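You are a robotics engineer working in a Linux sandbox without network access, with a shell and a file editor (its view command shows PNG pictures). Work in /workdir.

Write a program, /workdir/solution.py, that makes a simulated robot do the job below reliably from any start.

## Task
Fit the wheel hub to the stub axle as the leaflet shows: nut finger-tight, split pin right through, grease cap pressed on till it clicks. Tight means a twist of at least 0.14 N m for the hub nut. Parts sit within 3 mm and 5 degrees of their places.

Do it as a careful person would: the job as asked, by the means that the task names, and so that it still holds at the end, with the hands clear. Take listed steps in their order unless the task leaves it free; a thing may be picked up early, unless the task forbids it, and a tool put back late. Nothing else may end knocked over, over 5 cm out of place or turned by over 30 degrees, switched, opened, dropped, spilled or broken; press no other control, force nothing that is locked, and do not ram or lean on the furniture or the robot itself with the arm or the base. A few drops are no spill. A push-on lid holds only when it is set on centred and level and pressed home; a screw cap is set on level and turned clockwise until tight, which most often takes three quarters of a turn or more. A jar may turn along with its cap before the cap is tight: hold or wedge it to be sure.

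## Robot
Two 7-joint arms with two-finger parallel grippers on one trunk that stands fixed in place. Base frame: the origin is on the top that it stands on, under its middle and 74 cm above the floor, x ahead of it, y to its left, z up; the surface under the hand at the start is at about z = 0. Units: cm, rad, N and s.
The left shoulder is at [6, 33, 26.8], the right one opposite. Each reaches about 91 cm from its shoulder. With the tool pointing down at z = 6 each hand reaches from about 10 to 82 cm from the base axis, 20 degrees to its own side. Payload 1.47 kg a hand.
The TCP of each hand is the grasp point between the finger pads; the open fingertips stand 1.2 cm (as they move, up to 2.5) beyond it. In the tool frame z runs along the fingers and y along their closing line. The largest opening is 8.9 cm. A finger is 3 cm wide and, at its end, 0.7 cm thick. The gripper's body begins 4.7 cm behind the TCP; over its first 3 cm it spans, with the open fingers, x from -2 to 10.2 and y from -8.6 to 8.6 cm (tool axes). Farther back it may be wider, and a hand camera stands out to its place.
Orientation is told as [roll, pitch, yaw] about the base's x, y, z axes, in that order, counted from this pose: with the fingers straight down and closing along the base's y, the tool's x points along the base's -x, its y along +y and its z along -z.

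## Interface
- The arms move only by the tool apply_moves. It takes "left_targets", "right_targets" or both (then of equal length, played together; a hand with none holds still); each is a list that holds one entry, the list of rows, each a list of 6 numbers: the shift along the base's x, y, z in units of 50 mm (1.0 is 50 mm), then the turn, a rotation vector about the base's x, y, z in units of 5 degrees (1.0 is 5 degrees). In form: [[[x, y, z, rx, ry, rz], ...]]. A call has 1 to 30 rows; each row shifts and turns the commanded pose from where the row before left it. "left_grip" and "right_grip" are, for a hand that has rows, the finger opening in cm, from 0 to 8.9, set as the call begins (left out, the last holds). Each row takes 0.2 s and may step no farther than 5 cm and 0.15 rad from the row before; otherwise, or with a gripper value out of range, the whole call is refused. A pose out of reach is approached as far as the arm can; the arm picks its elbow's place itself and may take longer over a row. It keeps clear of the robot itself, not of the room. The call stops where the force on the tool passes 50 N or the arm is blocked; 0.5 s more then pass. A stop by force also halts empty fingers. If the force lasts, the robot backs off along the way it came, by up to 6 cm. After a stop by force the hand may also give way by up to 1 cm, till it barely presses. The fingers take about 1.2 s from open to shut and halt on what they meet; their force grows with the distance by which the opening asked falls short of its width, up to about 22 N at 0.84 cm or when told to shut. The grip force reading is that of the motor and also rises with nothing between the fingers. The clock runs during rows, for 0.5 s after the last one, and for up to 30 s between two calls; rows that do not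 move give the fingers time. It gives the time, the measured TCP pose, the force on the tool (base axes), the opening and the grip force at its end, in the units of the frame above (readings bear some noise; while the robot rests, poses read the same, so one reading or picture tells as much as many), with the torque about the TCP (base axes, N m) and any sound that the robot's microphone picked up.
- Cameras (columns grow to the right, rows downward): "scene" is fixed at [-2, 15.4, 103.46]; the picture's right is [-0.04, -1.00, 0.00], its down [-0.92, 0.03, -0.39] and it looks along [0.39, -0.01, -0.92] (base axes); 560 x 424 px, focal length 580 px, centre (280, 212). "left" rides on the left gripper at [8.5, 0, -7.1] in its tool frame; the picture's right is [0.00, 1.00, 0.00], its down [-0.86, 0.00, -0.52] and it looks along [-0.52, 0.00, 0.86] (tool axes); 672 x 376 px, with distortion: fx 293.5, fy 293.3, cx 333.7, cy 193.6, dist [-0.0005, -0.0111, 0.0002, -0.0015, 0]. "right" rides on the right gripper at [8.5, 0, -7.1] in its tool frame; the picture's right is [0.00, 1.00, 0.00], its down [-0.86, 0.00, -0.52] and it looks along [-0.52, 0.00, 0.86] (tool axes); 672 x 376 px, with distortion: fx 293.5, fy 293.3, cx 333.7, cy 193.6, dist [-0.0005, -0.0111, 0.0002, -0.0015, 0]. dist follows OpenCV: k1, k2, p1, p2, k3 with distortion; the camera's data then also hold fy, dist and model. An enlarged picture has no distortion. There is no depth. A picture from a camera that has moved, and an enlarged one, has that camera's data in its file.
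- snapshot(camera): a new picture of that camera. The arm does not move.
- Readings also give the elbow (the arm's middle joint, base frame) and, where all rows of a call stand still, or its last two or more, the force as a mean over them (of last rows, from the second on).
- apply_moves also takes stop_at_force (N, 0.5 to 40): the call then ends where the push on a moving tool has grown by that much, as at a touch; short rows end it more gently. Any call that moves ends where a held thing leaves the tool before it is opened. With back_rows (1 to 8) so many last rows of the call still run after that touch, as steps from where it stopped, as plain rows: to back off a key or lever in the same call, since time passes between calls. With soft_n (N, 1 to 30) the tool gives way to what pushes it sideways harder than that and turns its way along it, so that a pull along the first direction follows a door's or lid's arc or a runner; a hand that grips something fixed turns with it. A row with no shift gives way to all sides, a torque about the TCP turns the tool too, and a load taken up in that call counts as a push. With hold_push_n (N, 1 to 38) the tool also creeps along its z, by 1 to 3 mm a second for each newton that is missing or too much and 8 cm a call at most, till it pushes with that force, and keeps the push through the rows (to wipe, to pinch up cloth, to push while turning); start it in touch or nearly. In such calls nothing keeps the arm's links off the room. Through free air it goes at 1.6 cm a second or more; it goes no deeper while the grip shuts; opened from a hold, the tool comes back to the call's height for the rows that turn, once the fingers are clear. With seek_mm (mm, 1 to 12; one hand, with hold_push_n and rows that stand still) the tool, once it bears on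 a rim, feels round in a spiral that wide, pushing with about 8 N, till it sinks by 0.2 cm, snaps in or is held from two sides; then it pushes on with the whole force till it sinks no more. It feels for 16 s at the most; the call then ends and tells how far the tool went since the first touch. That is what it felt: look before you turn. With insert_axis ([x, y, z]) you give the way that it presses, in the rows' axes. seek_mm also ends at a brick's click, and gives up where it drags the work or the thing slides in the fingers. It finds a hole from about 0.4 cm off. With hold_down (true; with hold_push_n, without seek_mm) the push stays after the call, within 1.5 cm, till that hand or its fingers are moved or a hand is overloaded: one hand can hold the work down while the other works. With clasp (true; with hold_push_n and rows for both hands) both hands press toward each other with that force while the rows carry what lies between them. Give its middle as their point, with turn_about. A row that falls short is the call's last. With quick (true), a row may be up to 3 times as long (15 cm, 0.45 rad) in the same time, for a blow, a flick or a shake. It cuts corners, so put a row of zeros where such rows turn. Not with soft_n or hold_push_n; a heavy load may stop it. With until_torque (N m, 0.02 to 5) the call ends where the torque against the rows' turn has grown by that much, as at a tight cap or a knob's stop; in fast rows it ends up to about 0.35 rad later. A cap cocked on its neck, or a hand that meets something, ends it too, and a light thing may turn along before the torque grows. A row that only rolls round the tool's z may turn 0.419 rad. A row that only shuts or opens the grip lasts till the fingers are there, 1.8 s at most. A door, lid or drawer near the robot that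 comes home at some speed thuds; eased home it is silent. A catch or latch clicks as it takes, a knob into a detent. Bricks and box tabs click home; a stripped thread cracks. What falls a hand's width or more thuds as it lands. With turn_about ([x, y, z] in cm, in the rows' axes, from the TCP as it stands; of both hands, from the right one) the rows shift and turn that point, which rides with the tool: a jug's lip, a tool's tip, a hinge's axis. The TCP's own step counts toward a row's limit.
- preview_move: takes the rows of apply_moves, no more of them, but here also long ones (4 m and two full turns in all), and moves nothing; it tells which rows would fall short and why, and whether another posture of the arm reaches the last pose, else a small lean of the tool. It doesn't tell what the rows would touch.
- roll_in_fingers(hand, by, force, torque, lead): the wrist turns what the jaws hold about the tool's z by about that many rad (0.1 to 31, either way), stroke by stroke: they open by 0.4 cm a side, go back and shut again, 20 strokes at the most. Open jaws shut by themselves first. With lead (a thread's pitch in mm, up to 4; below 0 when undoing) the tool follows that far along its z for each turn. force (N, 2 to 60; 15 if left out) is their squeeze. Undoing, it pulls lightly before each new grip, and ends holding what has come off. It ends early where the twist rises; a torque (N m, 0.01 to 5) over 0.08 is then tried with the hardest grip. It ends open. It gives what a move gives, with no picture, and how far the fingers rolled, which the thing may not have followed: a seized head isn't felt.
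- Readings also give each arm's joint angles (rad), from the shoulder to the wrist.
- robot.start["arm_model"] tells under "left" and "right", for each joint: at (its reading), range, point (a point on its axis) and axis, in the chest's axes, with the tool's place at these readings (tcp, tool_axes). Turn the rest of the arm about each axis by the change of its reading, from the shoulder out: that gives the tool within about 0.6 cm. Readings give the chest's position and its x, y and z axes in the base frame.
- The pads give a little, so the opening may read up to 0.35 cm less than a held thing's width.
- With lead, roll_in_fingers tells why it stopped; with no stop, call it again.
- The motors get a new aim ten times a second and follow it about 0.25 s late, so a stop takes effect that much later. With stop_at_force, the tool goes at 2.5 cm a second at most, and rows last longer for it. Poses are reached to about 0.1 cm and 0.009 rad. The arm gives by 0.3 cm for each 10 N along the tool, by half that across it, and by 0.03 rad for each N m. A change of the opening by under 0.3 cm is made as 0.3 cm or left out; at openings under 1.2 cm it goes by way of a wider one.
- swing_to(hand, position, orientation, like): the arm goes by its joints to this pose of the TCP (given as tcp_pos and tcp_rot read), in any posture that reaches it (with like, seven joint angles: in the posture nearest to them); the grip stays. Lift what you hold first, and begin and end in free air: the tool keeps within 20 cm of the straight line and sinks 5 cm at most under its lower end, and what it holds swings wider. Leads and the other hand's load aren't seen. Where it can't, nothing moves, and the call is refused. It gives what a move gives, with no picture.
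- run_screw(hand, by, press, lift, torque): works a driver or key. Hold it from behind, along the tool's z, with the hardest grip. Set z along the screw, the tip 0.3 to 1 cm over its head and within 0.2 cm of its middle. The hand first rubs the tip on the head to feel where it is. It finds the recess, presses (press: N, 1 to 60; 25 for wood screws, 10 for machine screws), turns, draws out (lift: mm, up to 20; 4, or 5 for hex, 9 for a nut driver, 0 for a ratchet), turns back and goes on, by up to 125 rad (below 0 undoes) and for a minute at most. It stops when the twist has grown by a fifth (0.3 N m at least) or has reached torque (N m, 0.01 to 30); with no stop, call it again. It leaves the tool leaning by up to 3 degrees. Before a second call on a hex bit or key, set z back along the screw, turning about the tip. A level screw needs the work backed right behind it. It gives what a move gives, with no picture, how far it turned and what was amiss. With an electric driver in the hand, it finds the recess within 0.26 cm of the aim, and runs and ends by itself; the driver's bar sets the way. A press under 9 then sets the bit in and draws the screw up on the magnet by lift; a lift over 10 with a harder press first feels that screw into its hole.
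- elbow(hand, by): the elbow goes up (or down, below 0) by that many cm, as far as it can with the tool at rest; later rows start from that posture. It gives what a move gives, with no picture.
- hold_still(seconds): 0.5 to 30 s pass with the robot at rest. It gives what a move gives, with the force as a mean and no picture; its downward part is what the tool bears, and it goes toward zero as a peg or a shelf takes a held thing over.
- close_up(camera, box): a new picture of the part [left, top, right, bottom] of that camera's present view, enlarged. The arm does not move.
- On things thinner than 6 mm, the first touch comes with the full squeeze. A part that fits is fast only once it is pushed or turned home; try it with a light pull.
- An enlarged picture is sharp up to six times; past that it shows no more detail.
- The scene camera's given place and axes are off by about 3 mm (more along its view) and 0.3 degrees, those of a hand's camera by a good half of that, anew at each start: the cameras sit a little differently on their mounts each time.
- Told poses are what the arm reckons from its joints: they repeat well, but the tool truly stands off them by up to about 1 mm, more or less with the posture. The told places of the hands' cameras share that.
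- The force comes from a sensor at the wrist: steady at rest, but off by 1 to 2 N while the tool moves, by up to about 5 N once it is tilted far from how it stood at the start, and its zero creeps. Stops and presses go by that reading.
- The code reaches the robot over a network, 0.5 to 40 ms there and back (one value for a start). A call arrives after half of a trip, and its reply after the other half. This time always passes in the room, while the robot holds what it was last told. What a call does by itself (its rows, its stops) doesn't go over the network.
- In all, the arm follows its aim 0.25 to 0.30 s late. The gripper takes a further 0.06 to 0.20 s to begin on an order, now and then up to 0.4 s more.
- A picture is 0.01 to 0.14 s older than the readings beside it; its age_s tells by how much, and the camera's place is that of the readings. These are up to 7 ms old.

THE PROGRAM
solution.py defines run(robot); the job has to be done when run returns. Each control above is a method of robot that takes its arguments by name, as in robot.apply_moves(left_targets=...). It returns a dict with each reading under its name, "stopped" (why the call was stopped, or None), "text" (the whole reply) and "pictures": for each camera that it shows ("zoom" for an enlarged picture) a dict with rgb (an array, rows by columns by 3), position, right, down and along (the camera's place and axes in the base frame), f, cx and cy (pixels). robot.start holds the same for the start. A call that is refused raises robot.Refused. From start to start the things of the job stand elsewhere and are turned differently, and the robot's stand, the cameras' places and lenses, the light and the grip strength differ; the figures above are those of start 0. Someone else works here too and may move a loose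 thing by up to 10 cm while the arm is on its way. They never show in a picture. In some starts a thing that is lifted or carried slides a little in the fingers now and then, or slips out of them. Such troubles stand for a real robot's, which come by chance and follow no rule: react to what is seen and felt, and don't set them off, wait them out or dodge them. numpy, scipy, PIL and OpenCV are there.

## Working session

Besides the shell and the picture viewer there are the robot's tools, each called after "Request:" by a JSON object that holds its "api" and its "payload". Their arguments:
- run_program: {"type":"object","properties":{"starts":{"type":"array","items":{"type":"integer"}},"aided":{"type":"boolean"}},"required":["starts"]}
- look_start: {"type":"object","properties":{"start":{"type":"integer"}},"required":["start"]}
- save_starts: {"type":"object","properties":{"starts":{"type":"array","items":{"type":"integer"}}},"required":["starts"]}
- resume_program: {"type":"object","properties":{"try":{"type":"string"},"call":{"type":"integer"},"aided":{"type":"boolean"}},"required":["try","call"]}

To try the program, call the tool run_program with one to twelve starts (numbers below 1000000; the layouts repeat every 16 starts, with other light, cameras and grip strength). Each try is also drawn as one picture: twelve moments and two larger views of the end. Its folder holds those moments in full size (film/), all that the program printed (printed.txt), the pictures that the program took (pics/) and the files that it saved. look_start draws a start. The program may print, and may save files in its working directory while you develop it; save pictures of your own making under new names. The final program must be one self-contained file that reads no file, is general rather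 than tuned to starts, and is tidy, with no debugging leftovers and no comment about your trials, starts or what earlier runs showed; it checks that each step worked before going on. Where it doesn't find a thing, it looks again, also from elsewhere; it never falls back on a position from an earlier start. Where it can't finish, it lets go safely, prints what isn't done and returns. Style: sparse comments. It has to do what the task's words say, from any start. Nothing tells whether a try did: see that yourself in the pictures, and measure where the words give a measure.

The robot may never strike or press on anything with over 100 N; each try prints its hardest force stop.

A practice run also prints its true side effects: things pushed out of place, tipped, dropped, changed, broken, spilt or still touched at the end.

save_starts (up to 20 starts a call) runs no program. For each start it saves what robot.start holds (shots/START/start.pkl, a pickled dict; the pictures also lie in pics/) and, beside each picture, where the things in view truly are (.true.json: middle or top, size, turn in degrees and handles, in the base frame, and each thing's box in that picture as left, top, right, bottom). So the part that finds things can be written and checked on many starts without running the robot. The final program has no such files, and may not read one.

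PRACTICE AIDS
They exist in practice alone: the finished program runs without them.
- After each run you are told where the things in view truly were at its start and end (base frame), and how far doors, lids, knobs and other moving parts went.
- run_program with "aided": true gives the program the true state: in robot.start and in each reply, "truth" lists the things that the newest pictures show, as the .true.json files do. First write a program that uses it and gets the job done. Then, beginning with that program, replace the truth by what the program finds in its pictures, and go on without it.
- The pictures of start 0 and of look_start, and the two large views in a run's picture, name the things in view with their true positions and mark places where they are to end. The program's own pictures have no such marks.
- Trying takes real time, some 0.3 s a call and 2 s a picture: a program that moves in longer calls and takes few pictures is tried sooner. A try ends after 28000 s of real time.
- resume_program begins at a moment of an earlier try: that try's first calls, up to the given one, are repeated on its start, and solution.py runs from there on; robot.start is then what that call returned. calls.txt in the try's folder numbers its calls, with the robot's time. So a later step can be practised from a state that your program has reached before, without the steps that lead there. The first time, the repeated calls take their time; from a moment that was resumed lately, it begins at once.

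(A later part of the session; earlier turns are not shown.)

```bash
cd /workdir && wc -l src/*.py && cat mk.sh && cat src/a_geom.py src/b_view.py src/c_parts.py
```

```text
   76 src/a_geom.py
  224 src/b_view.py
  173 src/c_parts.py
  114 src/d_find.py
   92 src/e_room.py
  215 src/f_arm.py
  201 src/g_bench.py
  310 src/h_job.py
  225 src/i_job.py
 1630 total
#!/bin/bash
cd /workdir; cat src/*.py "$@" > solution.py; python3 -c "import ast;ast.parse(open('solution.py').read())"
"""Fits a wheel hub to a stub axle. Units: cm, rad, N."""
from dataclasses import dataclass
from itertools import product

import cv2
import numpy as np
from scipy import ndimage
from scipy.optimize import least_squares
from scipy.spatial.transform import Rotation

PI = np.pi
UP = np.array([0.0, 0.0, 1.0])
TOOL_DOWN = np.diag([-1.0, 1.0, -1.0])


class Trouble(Exception):
    """A step did not work."""


class Lost(Trouble):
    """A part is nowhere to be seen."""


# ---------------------------------------------------------------- geometry

def wrap(angle, period=2 * PI):
    return (angle + period / 2) % period - period / 2


def heading(angle):
    return np.array([np.cos(angle), np.sin(angle), 0.0])


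def bearing(vector):
    return float(np.arctan2(vector[1], vector[0]))


def flat(vector):
    return float(np.hypot(vector[0], vector[1]))


def unit(vector):
    return vector / (np.linalg.norm(vector) + 1e-9)


def angle_about(axis, start, end):
    return float(np.arctan2(axis @ np.cross(start, end), start @ end))


def at_height(point, z):
    return np.array([point[0], point[1], z], float)


def turned(vector):
    return Rotation.from_rotvec(vector).as_matrix()


def turn_between(start, end):
    return Rotation.from_matrix(end @ start.T).as_rotvec()


def tool_axes(yaw, lean=0.0):
    """Fingers down, the camera looking along yaw; a lean above 0 lowers the camera's side."""
    return turned(UP * yaw) @ turned([0.0, -lean, 0.0]) @ TOOL_DOWN


def yaw_and_lean(axes):
    yaw = bearing(axes[:, 1]) - PI / 2
    return yaw, float(np.arctan2(axes[:, 2] @ heading(yaw), -axes[2, 2]))


def tip_reach(opening):
    """How far the fingertips stand beyond the TCP."""
    return np.sqrt(5.5 ** 2 - (opening / 2 - 0.9) ** 2) - 2.98


# ---------------------------------------------------------------- pictures

BENCH_TINT = np.array([0.30, 0.22])


def camera_pose(picture):
    axes = np.array([picture["right"], picture["down"], picture["along"]], float).T
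    return np.array(picture["position"], float), Rotation.from_matrix(axes).as_matrix()


def tints(rgb):
    """Green over red and green over blue, as logarithms: these hardly change with the light."""
    logs = np.log(cv2.GaussianBlur(rgb.astype(np.float32), (0, 0), 1.0) + 4)
    return logs[..., 1:2] - logs[..., ::2]


def bench_tint(rgb):
    """The tint of the bench's green top as this camera shows it."""
    seen, tint = tints(rgb).reshape(-1, 2), BENCH_TINT
    for within in (0.18, 0.12, 0.08):
        near = seen[np.linalg.norm(seen - tint, axis=1) < within]
        if len(near) > 2000:
            tint = np.median(near, 0)
    return tint


class View:
    """A picture with its camera; offset is the known error of the camera's mount."""

    def __init__(self, picture, pose=None, offset=np.zeros(6), bench=BENCH_TINT):
        self.rgb = np.ascontiguousarray(picture["rgb"])
        self.sort_colours(bench)
        self.told_place, self.told_axes = pose or camera_pose(picture)
        self.focal = np.array([picture["f"], picture.get("fy", picture["f"])], float)
        self.middle = np.array([picture["cx"], picture["cy"]], float) - 0.5
        self.dist = picture.get("dist", np.zeros(5))
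        self.size = np.array(self.rgb.shape[1::-1])
        self.smoothed = {}
        self.correct(offset)

    def sort_colours(self, bench):
        """Marks the bare bench and the blue parts rest."""
        self.tint = tints(self.rgb) - bench + BENCH_TINT
        green = np.linalg.norm(self.tint - BENCH_TINT, axis=-1) < 0.13
        self.light = self.rgb[..., 1] / (np.median(self.rgb[green, 1]) if green.sum() > 100 else 140)
        self.bare = green & (self.light > 0.45)
        self.blue = (self.tint[..., 0] > 0.25) & (self.tint[..., 1] < -0.22)

    def correct(self, offset):
        self.place = self.told_place + self.told_axes @ offset[:3]
        self.axes = self.told_axes @ turned(offset[3:])

    def project(self, points):
        local = (np.asarray(points, float) - self.place) @ self.axes
        depth = np.maximum(local[..., 2], 1e-3)
        x, y = local[..., 0] / depth, local[..., 1] / depth
        if np.any(self.dist):
            k1, k2, p1, p2 = self.dist[:4]
            r2 = np.minimum(x * x + y * y, 3.0)
            gain = 1 + k1 * r2 + k2 * r2 * r2
            x, y = (x * gain + 2 * p1 * x * y + p2 * (r2 + 2 * x * x),
                    y * gain + 2 * p2 * x * y + p1 * (r2 + 2 * y * y))
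        return np.stack([x, y], -1) * self.focal + self.middle

    def rays(self, pixels):
        xy = (np.asarray(pixels, float) - self.middle) / self.focal
        return np.concatenate([xy, np.ones_like(xy[..., :1])], -1) @ self.axes.T

    def onto(self, pixels, z):
        rays = self.rays(pixels)
        return self.place + rays * (z - self.place[2]) / rays[..., 2:]

    def holds(self, pixels, margin=1):
        return ((pixels >= margin) & (pixels <= self.size - 1 - margin)).all(-1)

    def scale(self, point):
        """Pixels to a cm at that point."""
        return self.focal[0] / ((np.asarray(point) - self.place) @ self.axes[:, 2])

    def prospect(self, point):
        """How well the point shows: large near the camera, 0 at the picture's border."""
        pixel = self.project(point)
        return self.scale(point) * np.clip(min(pixel.min(), (self.size - pixel).min()) / 40, 0, 1)

    def sample(self, pixels, blur=0.8):
        """Colours at the pixels, on a scale that weighs dark and bright edges alike."""
        blur = round(blur, 1)
        if blur not in self.smoothed:
            self.smoothed[blur] = cv2.GaussianBlur(np.sqrt(self.rgb.astype(np.float32) + 8), (0, 0), blur)
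        return read_off(self.smoothed[blur], pixels)

    def lookup(self, image, points):
        """The image's values where the points show; 0 outside the picture."""
        pixels = self.project(points)
        return read_off(image.astype(np.float32), pixels) * self.holds(pixels)


def read_off(image, pixels):
    grid = np.clip(pixels, -1e4, 1e4).reshape(-1, pixels.shape[-2], 2).astype(np.float32)
    values = [cv2.remap(image, grid[first:first + 30000], None, cv2.INTER_LINEAR, borderMode=cv2.BORDER_REPLICATE)
              for first in range(0, len(grid), 30000)]
    return np.concatenate(values).reshape(pixels.shape[:-1] + image.shape[2:])


@dataclass
class Outline:
    """Points on a thing's edges in its own frame, each with the edge's direction."""
    points: np.ndarray
    tangents: np.ndarray

    def placed(self, view, origin, axes=np.eye(3)):
        """Where the points show in the picture, and the edges' normals there."""
        points = origin + self.points @ axes.T
        pixels = view.project(points)
        along = view.project(points + 0.01 * self.tangents @ axes.T) - pixels
        along /= np.linalg.norm(along, axis=-1, keepdims=True) + 1e-9
        return pixels, along[..., ::-1] * [1, -1]

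    def pick(self, keep):
        return Outline(self.points[keep], self.tangents[keep])

    def __add__(self, other):
        return Outline(np.vstack([self.points, other.points]), np.vstack([self.tangents, other.tangents]))


def circles(rims, facing=0.0, count=None):
    """rims: (radius, height, side); side 1 or -1 keeps the arc towards or away from the facing."""
    points, tangents = [], []
    for radius, z, side in rims:
        angles = np.linspace(0, 2 * PI, count or int(np.clip(45 * radius, 16, 72)), endpoint=False)
        angles = angles[side * np.cos(angles) >= 0.25 * abs(side)] + facing
        points.append(np.c_[radius * np.cos(angles), radius * np.sin(angles), np.full(len(angles), z)])
        tangents.append(np.c_[-np.sin(angles), np.cos(angles), np.zeros(len(angles))])
    return Outline(np.vstack(points), np.vstack(tangents))


def segments(ends, step=0.1):
    points, tangents = [], []
    for a, b in np.asarray(ends, float):
        length = np.linalg.norm(b - a)
        share = np.linspace(0, 1, max(2, int(length / step) + 1))[:, None]
        points.append(a + share * (b - a))
        tangents.append(np.tile((b - a) / length, (len(share), 1)))
    return Outline(np.vstack(points), np.vstack(tangents))


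def contrast(view, pixels, normals, width):
    """How much like an edge each point looks, from 0 to 1; width is in pixels."""
    step = view.sample(pixels + normals * width, width * 0.6) - view.sample(pixels - normals * width, width * 0.6)
    strength = np.linalg.norm(step, axis=-1) * view.holds(pixels)
    return strength / (strength + 1.2)


def search(view, outline, origins, width, axes=np.eye(3)):
    """The mean contrast along the outline for each of the origins."""
    origins = np.asarray(origins, float)
    normals = outline.placed(view, origins.mean(0), axes)[1]
    pixels = view.project(origins[:, None] + outline.points @ axes.T)
    return contrast(view, pixels, normals, max(0.8, width * view.scale(origins.mean(0)))).mean(1)


def best_pose(views, outline, origins, yaws, width):
    """The score, origin and yaw at which the outline lies best on edges."""
    scores = np.array([sum(search(view, outline, origins, width, turned(UP * yaw)) for view in views) for yaw in yaws])
    row, column = np.unravel_index(scores.argmax(), scores.shape)
    return scores.max() / len(views), origins[column], yaws[row]


def lattice(centre, span, step, first=(1, 0, 0), second=(0, 1, 0)):
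    a, b = np.meshgrid(*(np.arange(-s, s + step / 2, step) for s in np.broadcast_to(span, 2)))
    return centre + np.outer(a, first) + np.outer(b, second)


def edges_near(view, pixels, normals, reach):
    """For each point the edge nearest to it along its normal, and that edge's weight."""
    offsets = np.arange(-np.ceil(2 * reach) - 1.5, np.ceil(2 * reach) + 1.75, 0.5)
    line = pixels[:, None] + normals[:, None] * offsets[:, None]
    beside = normals[:, None, ::-1] * [1.5, -1.5]
    colours = (view.sample(line - beside) + view.sample(line) + view.sample(line + beside)) / 3
    slope = np.linalg.norm(colours[:, 2:] - colours[:, :-2], axis=-1)
    left, middle, right = slope[:, :-2], slope[:, 1:-1], slope[:, 2:]
    offsets = offsets[2:-2]
    worth = ((middle >= left) & (middle > right)) * middle / (middle + 0.5) * np.exp(-0.5 * (offsets / reach) ** 2)
    best = worth.argmax(1)
    left, middle, right = (v[np.arange(len(best)), best] for v in (left, middle, right))
    shift = offsets[best] + 0.25 * (left - right) / np.minimum(left - 2 * middle + right, -1e-6)
    weight = np.clip((middle - 0.07) / 0.3, 0, 1) * (worth.max(1) > 0) * view.holds(pixels, 3)
    return pixels + normals * np.where(weight > 0, shift, 0)[:, None], weight


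def fit(view, outline, pose, spread, reaches=(0.12, 0.06, 0.03, 0.02)):
    """Fits pose(values) -> (origin, axes) to the picture's edges; spread is how far each value may stray from 0.

    Gives the values and the share of the outline that lies on an edge."""
    values = np.zeros(len(spread))
    for reach in reaches:
        scale = view.scale(pose(values)[0])
        reach = max(reach * scale, 1.0)
        pixels, normals = outline.placed(view, *pose(values))
        found, weight = edges_near(view, pixels, normals, reach)

        def misses(v):
            origin, axes = pose(v)
            return ((view.project(origin + outline.points @ axes.T) - found) * normals).sum(1) / (0.5 * reach)

        for _ in range(4):
            miss = misses(values)
            slopes = np.array([(misses(values + d) - miss) / 1e-4 for d in np.eye(len(values)) * 1e-4]).T
            trust = 0.15 * weight / (1 + miss ** 2)
            normal = slopes.T @ (slopes * trust[:, None]) + np.diag(1 / np.square(spread))
            values = values - np.linalg.solve(normal, slopes.T @ (trust * miss) + values / np.square(spread))
    return values, float(np.mean(weight * (np.abs(misses(values)) < 2)))




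def sharpness(view, outline, origin, axes):
    """The share of the outline that lies on edges which run along it."""
    pixels, normals = outline.placed(view, origin, axes)
    close = max(0.04 * view.scale(origin + axes @ outline.points.mean(0)), 1.2)
    found, weight = edges_near(view, pixels, normals, close)
    across = contrast(view, found, normals, 1.2)
    along = contrast(view, found, normals[:, ::-1] * [1, -1], 1.2)
    return float(np.mean(weight * (np.linalg.norm(found - pixels, axis=1) < close) * (across > 2 * along)))


# ---------------------------------------------------------------- the parts

@dataclass(eq=False)
class Kind:
    """A part. Radii and heights are taken from the middle of its foot."""
    name: str
    profile: list                   # outer corners (radius, height)
    rims: list                      # round edges, as circles() takes them
    face: list                      # circles (radius, height) on its upper side
    colour: tuple                   # bounds of that side's two tints and of its brightness
    width: float                    # where the fingers take it
    tips: tuple                     # between which heights the fingertips may lie
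    seat: float                     # height of its foot on the axle
    marks: Outline = None           # edges that show how it is turned
    period: float = 0.0             # turn after which it looks the same
    squeeze: float = 0.0            # opening that is asked for to hold it
    flanks: Outline = None          # straight edges that show from their own side only

    @property
    def radius(self):
        return max(radius for radius, _ in self.profile)

    @property
    def height(self):
        return max(z for _, z in self.profile)

    def outline(self, view, foot, axes=np.eye(3)):
        facing = bearing((view.place - foot) @ axes)
        outline = circles(self.rims, facing)
        if self.flanks:
            outline += self.flanks.pick(np.cross(UP, self.flanks.tangents) @ heading(facing) > 0.3)
        return outline + self.marks if self.marks else outline


def bevelled(inner, outer, z):
    """The edges of a flat ring-shaped face with bevels on both sides."""
    return [(inner, z, 0), (outer, z, 0), (inner - 0.05, z - 0.05, -1), (outer + 0.045, z - 0.045, 1)]


def polygon(corners):
    return list(zip(corners, np.roll(corners, 1, 0)))


def repeated(outline, count):
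    turns = [turned(UP * 2 * PI * k / count) for k in range(count)]
    return Outline(np.vstack([outline.points @ t.T for t in turns]), np.vstack([outline.tangents @ t.T for t in turns]))


STUD_CIRCLE, STUD_TOP = 4.85, 5.3
STUD = circles([(0.5, STUD_TOP, 0)], count=16)
STUDS = repeated(Outline(STUD.points + STUD_CIRCLE * heading(PI / 4), STUD.tangents), 4)
FLATS = repeated(segments([[(-0.58, 1.13, 1.0), (0.58, 1.13, 1.0)]]), 6)
FLANKS = repeated(segments([[(-0.62, 1.2, z), (0.62, 1.2, z)] for z in (0.93, 0.07)]), 6)
POSTS = repeated(segments(polygon([(x, y, 1.7) for x, y in ((-0.19, 0.9), (0.19, 0.9), (0.19, 1.09), (-0.19, 1.09))])), 6)
LEGS = segments([[(0.55, side, 0.15), (3.45, side, 0.15)] for side in (-0.15, 0.15)], 0.08)
STEEL, BLACK = ((-0.15, -0.15, 0.5), (0.12, 0.4, 9)), ((-0.15, -0.2, 0), (0.18, 0.25, 0.85))
BRASS, BROWN = ((-0.3, -0.1, 0.5), (0.1, 1.3, 9)), ((-0.6, 0, 0.2), (-0.15, 0.4, 1.0))
ORANGE = (-1, 0.4, 0.4), (-0.2, 1.5, 9)

SEAL = Kind("grease seal", [(2.8, 0), (2.8, 0.7)], bevelled(2.2, 2.75, 0.7) + [(2.8, 0.03, 1), (2.14, 0.03, -1)],
            [(2.47, 0.7)], BROWN, width=5.6, tips=(0, 0.3), seat=4.2, squeeze=4.0)
LARGE = Kind("large bearing", [(2.45, 0), (2.06, 1.5)], bevelled(1.42, 2.02, 1.5) + [(1.67, 1.5, 0)],
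             [(1.85, 1.5)], BRASS, width=4.8, tips=(0, 0.3), seat=5.0)
SPACER = Kind("bearing spacer", [(1.71, 0), (1.71, 2.3)], bevelled(1.43, 1.67, 2.3) + [(1.71, 0.03, 1)],
              [(1.55, 2.3)], BLACK, width=3.4, tips=(0.5, 1.5), seat=6.5)
HUB = Kind("wheel hub", [(2.9, 0), (5.7, 2.55), (5.7, 3.15), (2.58, 5.4)],
           [(2.06, 5.4, 0), (2.49, 5.4, 0), (2.58, 5.3, 1), (5.68, 3.15, 0)],
           [(2.28, 5.4), (5.4, 3.15)], STEEL, width=5.16, tips=(3.35, 4.0), seat=5.05, marks=STUDS, period=PI / 2)
SMALL = Kind("small bearing", [(1.6, 0), (2.0, 1.4)], bevelled(1.02, 1.94, 1.4) + [(1.56, 1.4, 0)],
             [(1.75, 1.4)], BRASS, width=4.0, tips=(0.45, 1.0), seat=8.8)
WASHER = Kind("thrust washer", [(1.8, 0), (1.8, 0.5)], bevelled(0.9, 1.75, 0.5),
              [(1.1, 0.5), (1.55, 0.5)], STEEL, width=3.6, tips=(0.07, 0.27), seat=10.2)
NUT = Kind("hub nut", [(1.39, 0), (1.39, 1.0)], [(0.825, 1.0, 0)],
           [(0.98, 1.0)], STEEL, width=2.4, tips=(0.1, 0.65), seat=11.6, marks=FLATS, period=PI / 3, flanks=FLANKS)
LOCK = Kind("nut lock", [(1.66, 0), (1.66, 0.87), (1.1, 1.7)], [(0.88, 0.87, 0), (1.59, 0.87, 0), (1.65, 0.03, 1)],
            [(1.38, 0.87)], BRASS, width=3.3, tips=(0.1, 0.55), seat=11.0, marks=POSTS, period=PI / 3)
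PIN = Kind("split pin", [(0.52, 0), (0.52, 0.3)], [(0.5, 0.15, 0), (0.25, 0.15, 0)],
           [(0.38, 0.2)], STEEL, width=1.0, tips=(0, 0.06), seat=12.05, marks=LEGS, period=2 * PI)
RING = Kind("centring ring", [(2.95, 0), (2.95, 1.0)], bevelled(2.68, 2.9, 1.0) + [(2.95, 0.03, 1)],
            [(2.79, 1.0)], ORANGE, width=5.9, tips=(0.1, 0.55), seat=8.15)
CAP = Kind("grease cap", [(2.8, 0), (2.8, 0.85), (2.4, 3.56), (2.08, 3.9)],
           [(2.08, 3.9, 0), (2.4, 3.56, 1), (2.78, 0.85, 1)],
           [(0.7, 3.9), (1.7, 3.9)], STEEL, width=4.85, tips=(1.5, 2.5), seat=9.8)
ORDER = [SEAL, LARGE, SPACER, HUB, SMALL, WASHER, NUT, LOCK, PIN, RING, CAP]
RIB_TOP, EYE_TO_MIDDLE = 1.3, 1.55


@dataclass
class Thing:
    kind: Kind
    foot: np.ndarray
    yaw: float = 0.0
    quality: float = 0.0

    @property
    def middle(self):
        return self.foot + EYE_TO_MIDDLE * heading(self.yaw) * (self.kind is PIN)

    @property
    def radius(self):
        return self.kind.radius + EYE_TO_MIDDLE * (self.kind is PIN)


def stands_out(view, kind, feet):
    """For each of the feet, how well the part would cover what is not ground and leave the ground round it."""
    ground = view.bare | view.blue
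    profile, sides = np.array(kind.profile), circles([(1, 0, 0)], count=16).points
    away = feet.mean(0) - view.place
    outermost = (profile[:, :1] - profile[:, 1:] * (sides @ away) / away[2]).argmax(0)
    around = sides * (profile[outermost, :1] + 0.3) + profile[outermost, 1:] * UP
    face = circles([(radius, z, 0) for radius, z in kind.face], count=16).points
    return view.lookup(~ground, feet[:, None] + face).mean(1) ** 2 * (0.3 + view.lookup(ground, feet[:, None] + around).mean(1))


def place_rims(view, rims, guess, span):
    """The foot of an upright round thing near the guess."""
    facing = bearing(view.place - guess)
    coarse = circles(rims, facing, 36)
    for reach, step in ((span, 0.12), (0.15, 0.04)):
        origins = lattice(guess, reach, step)
        guess = origins[search(view, coarse, origins, step * 0.6).argmax()]
    return guess


def settle(view, kind, guess, rise=0.03):
    """Fits the part to the picture, upright and near the guess; rise is how unsure its height is."""
    foot, yaw = place_rims(view, kind.rims, guess, 0.24), 0.0
    if kind.marks:
        yaws = np.arange(0, kind.period, 0.08 / np.linalg.norm(kind.marks.points[:, :2], axis=1).max())
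        yaw = best_pose([view], kind.marks, foot[None], yaws, 0.06)[2]
    outline = kind.outline(view, foot, turned(UP * yaw))
    values, _ = fit(view, outline, lambda v: (foot + v[:3], turned(UP * (yaw + v[3]))),
                    [1, 1, rise, 0.2 if kind.marks else 1e-4], (0.08, 0.05, 0.03, 0.02))
    foot, yaw = foot + values[:3], yaw + values[3]
    return Thing(kind, foot, yaw, sharpness(view, outline, foot, turned(UP * yaw)))


def locate(view, kind, feet, rise=0.03):
    """The part where it fits best, with its foot at one of these places."""
    cover = stands_out(view, kind, feet)
    likely = np.argsort(-cover)[:400]
    feet, cover = feet[likely], cover[likely]
    scores = cover * search(view, circles(kind.rims, bearing(view.place - feet[0]), 36), feet, 0.1)
    things = []
    for _ in range(6 if kind is PIN else 2):
        things.append(settle(view, kind, feet[scores.argmax()], rise))
        scores[np.linalg.norm(feet - feet[scores.argmax()], axis=1) < 0.4] = 0
    for thing in things:
        thing.quality *= min(1.0, stands_out(view, kind, thing.foot[None])[0]) * (1.0 if coloured(view, thing) else 0.5)
    return max(things, key=lambda thing: thing.quality)


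def coloured(view, thing):
    face = thing.foot + circles([(radius, z, 0) for radius, z in thing.kind.face], count=16).points
    colour = [np.median(view.lookup(image, face)) for image in (view.tint[..., 0], view.tint[..., 1], view.light)]
    return np.all(np.clip(colour, *thing.kind.colour) == colour)


def on_rest(view, thing):
    return view.lookup(view.blue, thing.middle + circles([(thing.radius + 0.2, 0, 0)], count=24).points).mean() > 0.25


def recognise(view, kind, place, span, rise=0.03):
    """The part as it lies on the bench or on the parts rest, within span of the place."""
    thing = locate(view, kind, lattice(at_height(place, 0), span, 0.2), rise)
    if view.blue.mean() > 0.005:
        thing.quality *= not on_rest(view, thing)
        raised = locate(view, kind, lattice(at_height(place, RIB_TOP), span, 0.2), rise)
        if raised.quality > thing.quality and on_rest(view, raised):
            return raised
    return thing
```

```bash
cd /workdir && cat src/h_job.py
```

```text
# ---------------------------------------------------------------- taking and holding

FINGER_HALF_WIDTH, PALM, HOVER, LOOK_HEIGHT = 1.5, 4.4, 7.0, 19.0


@dataclass
class Grasp:
    """A way to take a part; turn counts from the part's yaw where that matters, shift goes towards the camera."""
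    kind: Kind
    arm: Arm
    turn: float
    lean: float = 0.0
    shift: float = 0.0
    by_wall = False

    @property
    def width(self):
        return self.kind.squeeze or self.kind.width

    @property
    def opening(self):
        return self.kind.width + (1.2 if self.kind.radius < 2.6 or self.kind is HUB else 1.5)

    @property
    def on_ground(self):
        return self.kind.tips[0] == 0 and not self.by_wall

    def yaw(self, thing):
        return self.turn + (thing.yaw if self.kind.marks else 0)

    def slant(self):
        """How much higher than their lowest corner the fingertips cross the part."""
        return (FINGER_HALF_WIDTH + self.shift * np.sign(self.lean)) * abs(np.sin(self.lean))

    def pose(self, thing):
        axes = tool_axes(self.yaw(thing), self.lean)
        crossing = thing.foot + (self.kind.tips[0] + self.slant()) * UP
        return crossing + axes @ [self.shift, 0, -tip_reach(self.width)], axes

    def resembles(self, other):
        return self.arm is other.arm and self.lean == other.lean and abs(wrap(self.turn - other.turn)) < 0.6


class WallGrasp(Grasp):
    """For the large bearing, whose cone slips out of a grip across it: one finger's corner goes into the bore.

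    Here shift, 1 or -1, tells on which side the wall is taken."""
    by_wall, width, opening = True, 0.78, 1.9

    def pose(self, thing):
        out, way = self.shift * heading(self.turn + PI / 2), np.sign(self.lean)
        axes = turned(0.14 * np.cross(out, UP)) @ tool_axes(self.turn, self.lean)
        corner = thing.foot + 1.345 * out - 0.26 * way * heading(self.turn) + (self.kind.height - 0.62) * UP
        return corner - axes @ [way * FINGER_HALF_WIDTH, -self.shift * self.width / 2, tip_reach(self.width)], axes


def grasps(arm, kind):
    """The ways to take such a part, each with what speaks against it."""
    if kind is PIN:
        ways = [(turn, lean * way, 1.25 * way) for turn, way in ((0, 1), (PI, -1)) for lean in (0, -0.15, -0.3)]
    else:
        turns = np.arange(0, 2 * PI, PI / 2 if kind is HUB else PI / 36)
        shifts = (0,) if kind is HUB else (0, 0.4, 0.8, -0.4, -0.8)
        ways = product(turns, (0, 0.1, 0.2, 0.3, 0.4, -0.12), shifts)
    for way in ways:
        grasp = Grasp(kind, arm, *way)
        if kind.tips[0] + grasp.slant() <= kind.tips[1]:
            askew = abs(wrap(grasp.turn, PI / 3)) if kind is NUT else 0.1 * grasp.turn if kind is PIN else 0
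            yield 8 * abs(grasp.lean) + (kind is not PIN) * abs(grasp.shift) + 6 * askew + 6 * (kind is LARGE), grasp
    if kind is LARGE:
        for way in product(np.arange(0, 2 * PI, PI / 18), (-0.65, 0.65), (1, -1)):
            yield 2.0 * (way[1] > 0), WallGrasp(kind, arm, *way)


@dataclass
class Hold:
    """How a part sits in the hand: its foot and its axes in the tool's frame."""
    grasp: Grasp
    offset: np.ndarray
    axes: np.ndarray

    @property
    def kind(self):
        return self.grasp.kind

    def foot(self, arm):
        return arm.position + arm.axes @ self.offset

    def tool_pose(self, foot, yaw):
        """Where the tool has to be for the part to stand upright there."""
        axes = turned(UP * yaw) @ self.axes.T
        return foot - axes @ self.offset, axes

    def points(self):
        if self.kind is PIN:
            return self.offset + LEGS.points[::6] @ self.axes.T
        return self.offset + circles([(radius, z, 0) for radius, z in self.kind.profile], count=16).points @ self.axes.T


def refine(view, kind, foot, axes, frame, spread, shape=np.eye(3), hidden_by=None):
    """Fits the part's pose; spread bounds its shifts and tilts along the frame's axes and its turn about its own."""
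    outline = kind.outline(view, foot, axes)
    outline = Outline(outline.points @ shape, outline.tangents @ shape)
    if hidden_by:
        outline = outline.pick(~hidden_by.hides(view.place, foot + outline.points @ axes.T))

    def pose(v):
        return foot + frame @ v[:3], turned(frame[:, :2] @ v[3:5]) @ axes @ turned(UP * v[5])

    fitted = pose(fit(view, outline, pose, np.maximum(spread, 1e-4), (0.08, 0.05, 0.03, 0.02))[0])
    return sharpness(view, outline, *fitted), *fitted


def best(fits):
    return max(fits, key=lambda entry: entry[0])


def measure_hold(arm, view, hold):
    """The hold as the picture shows it now, or None where the part does not show between the fingers."""
    kind, foot, axes = hold.kind, hold.foot(arm), arm.axes @ hold.axes
    ahead, across, down = arm.axes.T
    squash = arm.opening / kind.width if kind.squeeze else 1
    shape = hold.axes.T @ np.diag([1, squash, 1]) @ hold.axes
    rims = kind.outline(view, foot, axes) if kind is PIN else circles(kind.rims, bearing((view.place - foot) @ axes))
    rims = Outline(rims.points @ shape, rims.tangents @ shape)

    def attempt(along, sink, pitch, tilt):
        pitched, found = turned(across * pitch) @ axes, foot
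        for span, step in ((along, 0.1), (0.1, 0.03)):
            feet = lattice(found, (span, min(span, sink)), step, ahead, down)
            found = feet[search(view, rims, feet, 0.6 * step, pitched).argmax()]
        if kind.marks:
            turns = np.linspace(-0.2, 0.2, 21) if kind in (PIN, HUB) else np.arange(-0.5, 0.5, 0.03) * kind.period
            pitched = max((pitched @ turned(UP * turn) for turn in turns),
                          key=lambda turn: search(view, kind.marks, [found], 0.04, turn)[0])
        spread = [along, 0.06, max(sink, 0.02), 0, tilt, 0.1 * bool(kind.marks)]
        return refine(view, kind, found, pitched, arm.axes, spread, shape)

    if hold.grasp.by_wall:
        feet = [place_rims(view, kind.rims, foot - sag * UP, 0.6) for sag in (0, 0.2)]
        quality, foot, axes = best(refine(view, kind, foot, axes, np.eye(3), [0.2, 0.2, 0.08, 0.04, 0.04, 0]) for foot in feet)
    else:
        as_taken = attempt(1.2 if kind is PIN else 0.2, 0, 0, 0.005)
        slid = best(attempt(1.2, 1.0, pitch, 0.1) for pitch in (0, 0.15, -0.15, 0.35, -0.35))
        quality, foot, axes = slid if slid[0] > as_taken[0] + 0.12 else as_taken
    return Hold(hold.grasp, arm.axes.T @ (foot - arm.position), arm.axes.T @ axes) if quality > 0.3 else None


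class Handling(Bench):
    """Taking parts up, carrying them and putting them down."""

    def __init__(self, robot):
        super().__init__(robot)
        self.way_back = None

    def plan_grasp(self, thing, tried):
        """The best way to take the thing, with either arm."""
        kind, ways = thing.kind, []
        for arm in self.arms:
            outward = arm.outward_yaw(thing.foot)
            for cost, grasp in grasps(arm, kind):
                roll = abs(wrap(outward - grasp.yaw(thing)))
                cost += 0.15 * roll + 3 * sum(grasp.resembles(other) for other in tried)
                ways.append((cost + (0 if arm is self.arm else 1.5 if arm.axle is not None else 2.5), grasp))
        solids = {arm: self.obstacles(arm, thing) for arm in self.arms}
        if self.arm.position[2] < 50:
            solids[self.other(self.arm)][-1] = column(self.arm.home, 11.0, 110, 57)
        least, chosen = np.inf, None
        for cost, grasp in sorted(ways, key=lambda way: way[0]):
            if cost >= least:
                break
            arm, (position, axes) = grasp.arm, grasp.pose(thing)
            hover = position - HOVER * axes[:, 2]
            if not (arm.can_take(position, axes) and arm.can_take(hover, axes)):
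                continue
            cost += 6 * max(0, 0.5 - arm.posture(position, axes)[0][5]) * bool(grasp.lean)
            points, crowding = hand_points([grasp.opening, grasp.width]), 0
            for place in (position, (position + hover) / 2, hover, hover + 4 * UP, hover + 8 * UP):
                gap = arm.clearance(place, axes, points, solids[arm])
                crowding = max(crowding, np.interp(gap, [-0.6, 0, 0.3, 0.8, 2], [30, 8, 3, 0.8, 0], left=np.inf))
                if cost + crowding >= least:
                    break
            else:
                least, chosen = cost + crowding, grasp
        if chosen is None:
            raise Trouble(f"there is no room to take the {kind.name}")
        return chosen

    def approach(self, kind, tried):
        """Brings the open hand over the part and looks at it closely; gives the part and the grasp."""
        place = self.arm.position
        for _ in range(5):
            self.find([kind], place)
            if kind not in self.loose:
                raise Lost(f"the {kind.name} was not found")
            thing = self.loose[kind]
            grasp = self.plan_grasp(thing, tried)
            tried.append(grasp)
            self.use(grasp.arm)
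            position, axes = grasp.pose(thing)
            self.travel(position - HOVER * axes[:, 2], axes, grasp.opening)
            view = self.arm.close_up(thing.middle + kind.height * 0.6 * UP, max(thing.radius, 2) + 1.3)
            seen = recognise(view, kind, thing.foot, 1.4, 0.02 if kind is PIN else 0.15)
            if seen.quality > 0.35:
                if kind.marks:
                    seen.yaw = thing.yaw + wrap(seen.yaw - thing.yaw, kind.period)
                self.loose[kind] = seen
                if flat(seen.foot - thing.foot) < 0.6 and abs(seen.yaw - thing.yaw) < 0.2:
                    return seen, grasp
            else:
                place = self.loose.pop(kind).middle
            tried.pop()
        raise Trouble(f"the {kind.name} was not where it had been seen")

    def pick(self, kind, tried):
        """Takes the part off the bench; low parts are taken with the fingertips felt down to the ground."""
        thing, grasp = self.approach(kind, tried)
        arm = self.arm
        position, axes = grasp.pose(thing)
        down, draw_in = axes[:, 2], tip_reach(grasp.width) - tip_reach(grasp.opening)
        if not arm.move(position - (HOVER - 1) * down, axes):
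            raise Trouble(f"the hand could not get at the {kind.name}")
        feel = (draw_in + 0.45) * grasp.on_ground
        through = (arm.move(position - 0.8 * down, step=0.5, stop_at_force=5) and arm.trim()
                   and arm.move(position + feel * down, step=0.12, stop_at_force=2.5))
        short = (position - arm.position) @ down + draw_in * grasp.on_ground
        del self.loose[kind]
        if not through and (not arm.stopped or short > (0.35 if feel else 0.2)):
            arm.shift(-HOVER * down)
            raise Trouble(f"the hand could not get at the {kind.name}")
        if not through:
            arm.shift(-max(draw_in + 0.04, 0) * down * (kind is not PIN))
            thing.foot[2] += short * abs(down[2]) * grasp.on_ground
        elif feel:
            arm.move(position)
        hold = self.take_hold(thing, grasp)
        self.way_back = arm.aim, arm.aim_axes, grasp.opening
        if not arm.shift(-HOVER * down, step=1.5):
            raise Trouble(f"the {kind.name} could not be lifted")
        return hold

    def take_hold(self, thing, grasp):
        arm, kind = self.arm, thing.kind
        arm.grip(kind.squeeze)
        if not arm.holding() or not -0.8 < arm.opening - grasp.width < 0.5:
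            arm.grip(grasp.opening)
            arm.shift(-HOVER * arm.aim_axes[:, 2])
            raise Trouble(f"the fingers missed the {kind.name}")
        offset = arm.axes.T @ (thing.foot - arm.position) * [1, grasp.by_wall, 1]
        hold = Hold(grasp, offset, arm.axes.T @ turned(UP * (thing.yaw if kind.marks else grasp.yaw(thing))))
        self.load = hold.points()
        return hold

    def put_back(self):
        """Sets down what the hand holds, where it came from if that can be reached, and lets go."""
        arm = self.arm
        arm.play([np.zeros(6)] * 6)
        if arm.holding():
            opening = arm.opening + 1.2
            if self.way_back:
                position, axes, opening = self.way_back
                try:
                    self.travel(position - HOVER * axes[:, 2], axes)
                    arm.move(position, step=0.3, stop_at_force=3)
                except Trouble:
                    arm.move(at_height(arm.aim, 2.5), step=0.5, stop_at_force=3)
            arm.grip(opening)
            arm.shift(-HOVER * arm.aim_axes[:, 2])
        self.way_back, self.load = None, np.zeros((0, 3))

    def check_hold(self, hold):
        arm, kind = self.arm, hold.kind
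        if arm.holding():
            centre = hold.foot(arm) + arm.axes @ hold.axes @ [EYE_TO_MIDDLE * (kind is PIN), 0, kind.height * 0.6]
            hold = measure_hold(arm, arm.close_up(centre, max(kind.radius, 2.0) + 0.8), hold)
            if hold:
                return hold
        raise Trouble(f"the {kind.name} is not in the hand as it should be")

    def line_up(self, hold, foot, yaw):
        """Measures the part in the hand and sets it upright there, until no more than a small move is left."""
        for _ in range(3):
            hold = self.check_hold(hold)
            position, axes = hold.tool_pose(foot, yaw)
            close = self.arm.at(position, axes, 0.4)
            self.arm.move(position, axes, step=0.5)
            if close:
                break
        self.arm.trim()
        return hold

    def awkwardness(self, position, axes):
        """What speaks against that pose of the hand near the axle."""
        arm = self.arm
        gap = arm.clearance(at_height(position, 11), axes, hand_points([6.0]), self.room)
        joints = arm.posture(position, axes)[0]
        return 0.3 * abs(joints[6]) + 4 * max(0, 0.6 - joints[5]) + max(0, 2 - gap) + 50 * (not arm.can_take(position, axes))

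    def bring(self, hold, place, yaws):
        """Brings the part to place(yaw) at the best of the yaws and measures it there; gives the hold and the yaw."""
        yaw = min(yaws, key=lambda yaw: yaws[yaw] + self.awkwardness(*hold.tool_pose(place(yaw), yaw)))
        self.travel(*hold.tool_pose(place(yaw), yaw))
        return self.line_up(hold, place(yaw), yaw), yaw

    def let_go(self, hold):
        self.arm.grip(min(hold.grasp.opening, hold.kind.width + 0.9))
        self.way_back, self.load = None, np.zeros((0, 3))
        self.arm.move(at_height(self.arm.aim, LOOK_HEIGHT), step=1.5)
```

```bash
cd /workdir && cat src/i_job.py
```

```text
# ---------------------------------------------------------------- the job

NUT_SEAT, THREAD_LEAD, TIGHT = 10.7, 0.15, 0.27
HUB_TOP = HUB.seat + HUB.height
PIN_PAST_MIDDLE = 0.16


class Job(Handling):
    def __init__(self, robot):
        super().__init__(robot)
        self.nut = None

    def square_yaws(self, kind):
        """The yaws at which the part is in its place and the fingers pass between the hub's studs."""
        return self.hole + np.arange(0, 2 * PI - 0.1, kind.period or PI / 2)

    def lowest(self, grasp, axes):
        """How low the tool can go on the axle before its palm or its fingertips land."""
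        ground = AXLE_TOP if grasp.by_wall else HUB_TOP if grasp.kind in (SMALL, WASHER) else 0
        tips = (hand_points([grasp.width]) @ axes[2]).min()
        return self.arm.axle[2] + max(AXLE_TOP - PALM, ground + 0.08 - tips)

    def lower(self, hold, yaw):
        """Threads the part down the axle as far as it and the hand can go; where it catches, lines it up anew."""
        arm, kind = self.arm, hold.kind
        over = arm.axle + (AXLE_TOP + 0.8) * UP
        for attempt in range(7):
            aside = 0.1 * (attempt > 1) * heading(1.26 * attempt)
            position, axes = hold.tool_pose(arm.axle + aside + (kind.seat - 0.3) * UP, yaw)
            position[2] = max(position[2], self.lowest(hold.grasp, axes))
            arm.move(at_height(position, arm.aim[2]))
            for force in (4, 7):
                arm.move(position, step=0.3, stop_at_force=force)
                if arm.position[2] < position[2] + 0.5:
                    return
            arm.move(at_height(arm.aim, hold.tool_pose(over, yaw)[0][2]), step=0.5, stop_at_force=12)
            hold = self.line_up(hold, over, yaw)
        raise Trouble(f"the {kind.name} does not go down the axle")

    def over_axle(self):
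        """Sets the open hand over the axle, unless it looks at it already."""
        arm = self.arm
        position = arm.axle + LOOK_HEIGHT * UP
        if np.linalg.norm(arm.position - position) > 2 or flat(arm.axes[:, 2]) > 0.45 or arm.opening < 3:
            axes = min(map(tool_axes, self.square_yaws(HUB)), key=lambda axes: self.awkwardness(position, axes))
            self.travel(position, axes, 6.0)

    def on_axle(self, kind, seat):
        """The part as it shows on the axle (None if it does not), and whether it sits at that height."""
        self.over_axle()
        arm = self.arm
        view = arm.close_up(arm.axle + (seat + kind.height + AXLE_TOP) / 2 * UP, max(kind.radius + 1, (AXLE_TOP - seat) / 2))
        axle = arm.axle if kind is CAP else axle_in(view, arm.axle)
        shaft = None if kind is CAP else column(axle, 0.8, AXLE_TOP)

        def attempt(foot, tilt, spread):
            axes = turned(tilt)
            if kind.marks:
                yaws = np.arange(0, kind.period, 0.02)
                axes = max((axes @ turned(UP * yaw) for yaw in yaws),
                           key=lambda turn: search(view, kind.marks, [foot], 0.05, turn)[0])
            return refine(view, kind, foot, axes, np.eye(3), spread + [0.1 * bool(kind.marks)], hidden_by=shaft)

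        def raised(tilt):
            feet = axle + np.outer(np.arange(seat + 0.3, AXLE_TOP, 0.05), UP)
            scores = search(view, circles(kind.rims, bearing(view.place - axle)), feet, 0.06, turned(tilt))
            return attempt(feet[scores.argmax()], tilt, [0.08, 0.08, 0.2, 0.1, 0.1])

        seated = attempt(place_rims(view, kind.rims, axle + seat * UP, 0), 0 * UP, [0.1, 0.1, 0.05, 0.005, 0.005])
        hung = best(map(raised, [0 * UP] + [0.25 * heading(angle) for angle in np.arange(6) * PI / 3]))
        quality, foot, axes = seated if seated[0] > hung[0] - 0.1 else hung
        if quality < 0.42:
            return None, False
        thing = Thing(kind, foot, bearing(axes[:, 0]), quality)
        square = kind not in (HUB, LOCK) or abs(wrap(thing.yaw - self.hole, kind.period)) < 0.08
        return thing, square and flat(foot - axle) < 0.25 and abs(foot[2] - axle[2] - seat) < 0.25 and flat(axes[:, 2]) < 0.08

    def retake(self, thing):
        """Takes hold of a part that hangs on the axle."""
        arm, kind = self.arm, thing.kind
        ways = [Grasp(kind, arm, yaw - self.hole * bool(kind.marks)) for yaw in self.square_yaws(kind)]
        grasp = min(ways, key=lambda grasp: self.awkwardness(*grasp.pose(thing)))
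        position, axes = grasp.pose(thing)
        position[2] = max(position[2] - 0.4 * grasp.on_ground, self.lowest(grasp, axes))
        self.travel(at_height(position, LOOK_HEIGHT), axes, grasp.opening)
        arm.move(position, step=0.4, stop_at_force=3)
        return self.take_hold(thing, grasp)

    def slide_on(self, kind, tried):
        """Threads the part on to the axle, from the bench or from where it has caught, and checks that it sits."""
        thing, sits = None, False
        if tried and kind not in self.loose and flat(self.arm.position - self.axle) < 6:
            thing, sits = self.on_axle(kind, kind.seat)
        if not sits:
            hold = self.retake(thing) if thing else self.pick(kind, tried)
            yaws = np.arange(0, 2 * PI, PI / 12) if hold.grasp.by_wall else self.square_yaws(kind)
            hold, yaw = self.bring(hold, lambda _: self.arm.axle + (AXLE_TOP + 0.8) * UP, dict.fromkeys(yaws, 0))
            self.lower(hold, yaw)
            self.let_go(hold)
            thing, sits = self.on_axle(kind, kind.seat)
        if not sits:
            raise Trouble(f"the {kind.name} does not sit in its place")
        return thing

    def tighten(self, nut):
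        """Runs the nut down stroke by stroke, then turns it on until the twist is well over what is asked."""
        arm = self.arm
        position, points = arm.axle + (NUT_SEAT + 0.35 + tip_reach(NUT.width)) * UP, hand_points([3.5])
        outward = arm.outward_yaw(arm.axle)
        rolls = np.linspace(-WRIST_RANGE, WRIST_RANGE, 30)
        clear = [arm.clearance(position, tool_axes(outward - roll), points, self.room) > 0 for roll in rolls]
        runs, _ = ndimage.label(clear)
        first, last = rolls[runs == np.bincount(runs, clear).argmax()][[0, -1]] + [0.1, -0.1]
        roll = first + (outward - nut.yaw - first) % NUT.period
        self.travel(position + 3 * UP, tool_axes(outward - roll), 3.5)
        if not arm.move(position, step=0.4, stop_at_force=4):
            raise Trouble("the fingers do not get round the hub nut")
        total, full = 0.0, 2 * PI * (NUT.seat - NUT_SEAT) / THREAD_LEAD
        while total < 1.6 * full:
            arm.grip(0)
            if not arm.holding():
                raise Trouble("the fingers missed the hub nut")
            slack, stroke = arm.reading("moment")[2], last - roll
            free = arm.roll(-stroke, 0.4 if total + stroke < 0.85 * full else 0.15,
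                            -THREAD_LEAD * stroke / (2 * PI), until_torque=0.12)
            tight = not free and self.nip_up(slack)
            now = roll + stroke + wrap(outward - yaw_and_lean(arm.axes)[0] - roll - stroke)
            total += max(now - roll, 0.5)
            arm.grip(3.5)
            if tight:
                arm.move(at_height(arm.aim, LOOK_HEIGHT), step=1.5)
                return
            roll = first + (now - first) % NUT.period
            arm.roll(now - roll, rise=position[2] - arm.aim[2])
            if not arm.at(position, tool_axes(outward - roll), 0.1):
                arm.move(position, tool_axes(outward - roll))
        raise Trouble("the hub nut does not come tight")

    def nip_up(self, slack):
        arm = self.arm
        for _ in range(12):
            arm.play([[0, 0, 0, 0, 0, -0.05]] + [np.zeros(6)] * 2)
            twist = arm.reading("moment")[2] - slack
            if twist > TIGHT or twist < 0.06:
                break
        return twist > 0.18

    def fit_nut(self, tried):
        self.nut = self.nut or self.slide_on(NUT, tried)
        self.tighten(self.nut)
        self.nut, sits = self.on_axle(NUT, NUT_SEAT)
        if not sits:
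            raise Trouble("the hub nut is not down on its washer")
        return self.nut

    def fit_pin(self, tried):
        hold = self.pick(PIN, tried)
        arm, axle = self.arm, self.arm.axle

        def eye(yaw, past, height=HOLE_HEIGHT):
            return axle + (past - EYE_TO_MIDDLE) * heading(yaw) + (height - PIN.height / 2) * UP

        hold, yaw = self.bring(hold, lambda yaw: eye(yaw, -4.0, HOLE_HEIGHT + 1.2), {self.hole: 0, self.hole + PI: 5})
        aside = heading(yaw + PI / 2)
        axle = axle_in(arm.close_up(axle + AXLE_TOP * UP, 2), axle)
        for up, left in ((0, 0), (0.15, 0), (-0.15, 0), (0, 0.13), (0, -0.13), (0.3, 0), (-0.28, 0)):
            miss = up * UP + left * aside
            arm.move(*hold.tool_pose(eye(yaw, -3.5) + miss, yaw), step=0.5)
            if arm.move(*hold.tool_pose(eye(yaw, -1.0) + miss, yaw), step=0.15, stop_at_force=4):
                break
        else:
            arm.move(*hold.tool_pose(eye(yaw, -4.0), yaw), step=0.5)
            raise Trouble("the split pin does not go into its hole")
        arm.move(*hold.tool_pose(eye(yaw, PIN_PAST_MIDDLE) + miss, yaw), step=0.12, stop_at_force=4)
        arm.shift(-0.13 * UP)
        self.let_go(hold)
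        arm.close_up(axle + HOLE_HEIGHT * UP, 3)
        return Thing(PIN, eye(yaw, PIN_PAST_MIDDLE), yaw)

    def fit_cap(self, tried):
        clicks = sum(arm.clicks for arm in self.arms)
        cap = self.slide_on(CAP, tried)
        arm = self.arm
        self.touch(arm.axle + (CAP.seat + CAP.height) * UP)
        for force in (12, 22, 32, 38):
            arm.play([np.zeros(6)] * 10, hold_push_n=force)
            clicked = sum(arm.clicks for arm in self.arms) > clicks
            if clicked:
                break
        arm.shift(5 * UP, step=1.5)
        if not clicked:
            raise Trouble("the grease cap did not click home")
        return cap

    def fit(self, kind):
        special = {NUT: self.fit_nut, PIN: self.fit_pin, CAP: self.fit_cap}
        tried = []
        for attempts_left in reversed(range(8)):
            try:
                thing = special[kind](tried) if kind in special else self.slide_on(kind, tried)
                break
            except Trouble as trouble:
                self.put_back()
                if not attempts_left or isinstance(trouble, Lost):
                    raise
        self.stack.append(solid_of(thing))
        self.fitted.append(thing)
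        self.to_fit.remove(kind)


def run(robot):
    job = Job(robot)
    try:
        job.find_fixtures()
        job.find(ORDER)
        for kind in ORDER:
            job.fit(kind)
    except Trouble as trouble:
        print(f"Stopped: {trouble}. Not fitted: {', '.join(kind.name for kind in job.to_fit)}.")
    try:
        job.park()
    except Trouble as trouble:
        print(f"The hand is not drawn back all the way: {trouble}.")
```

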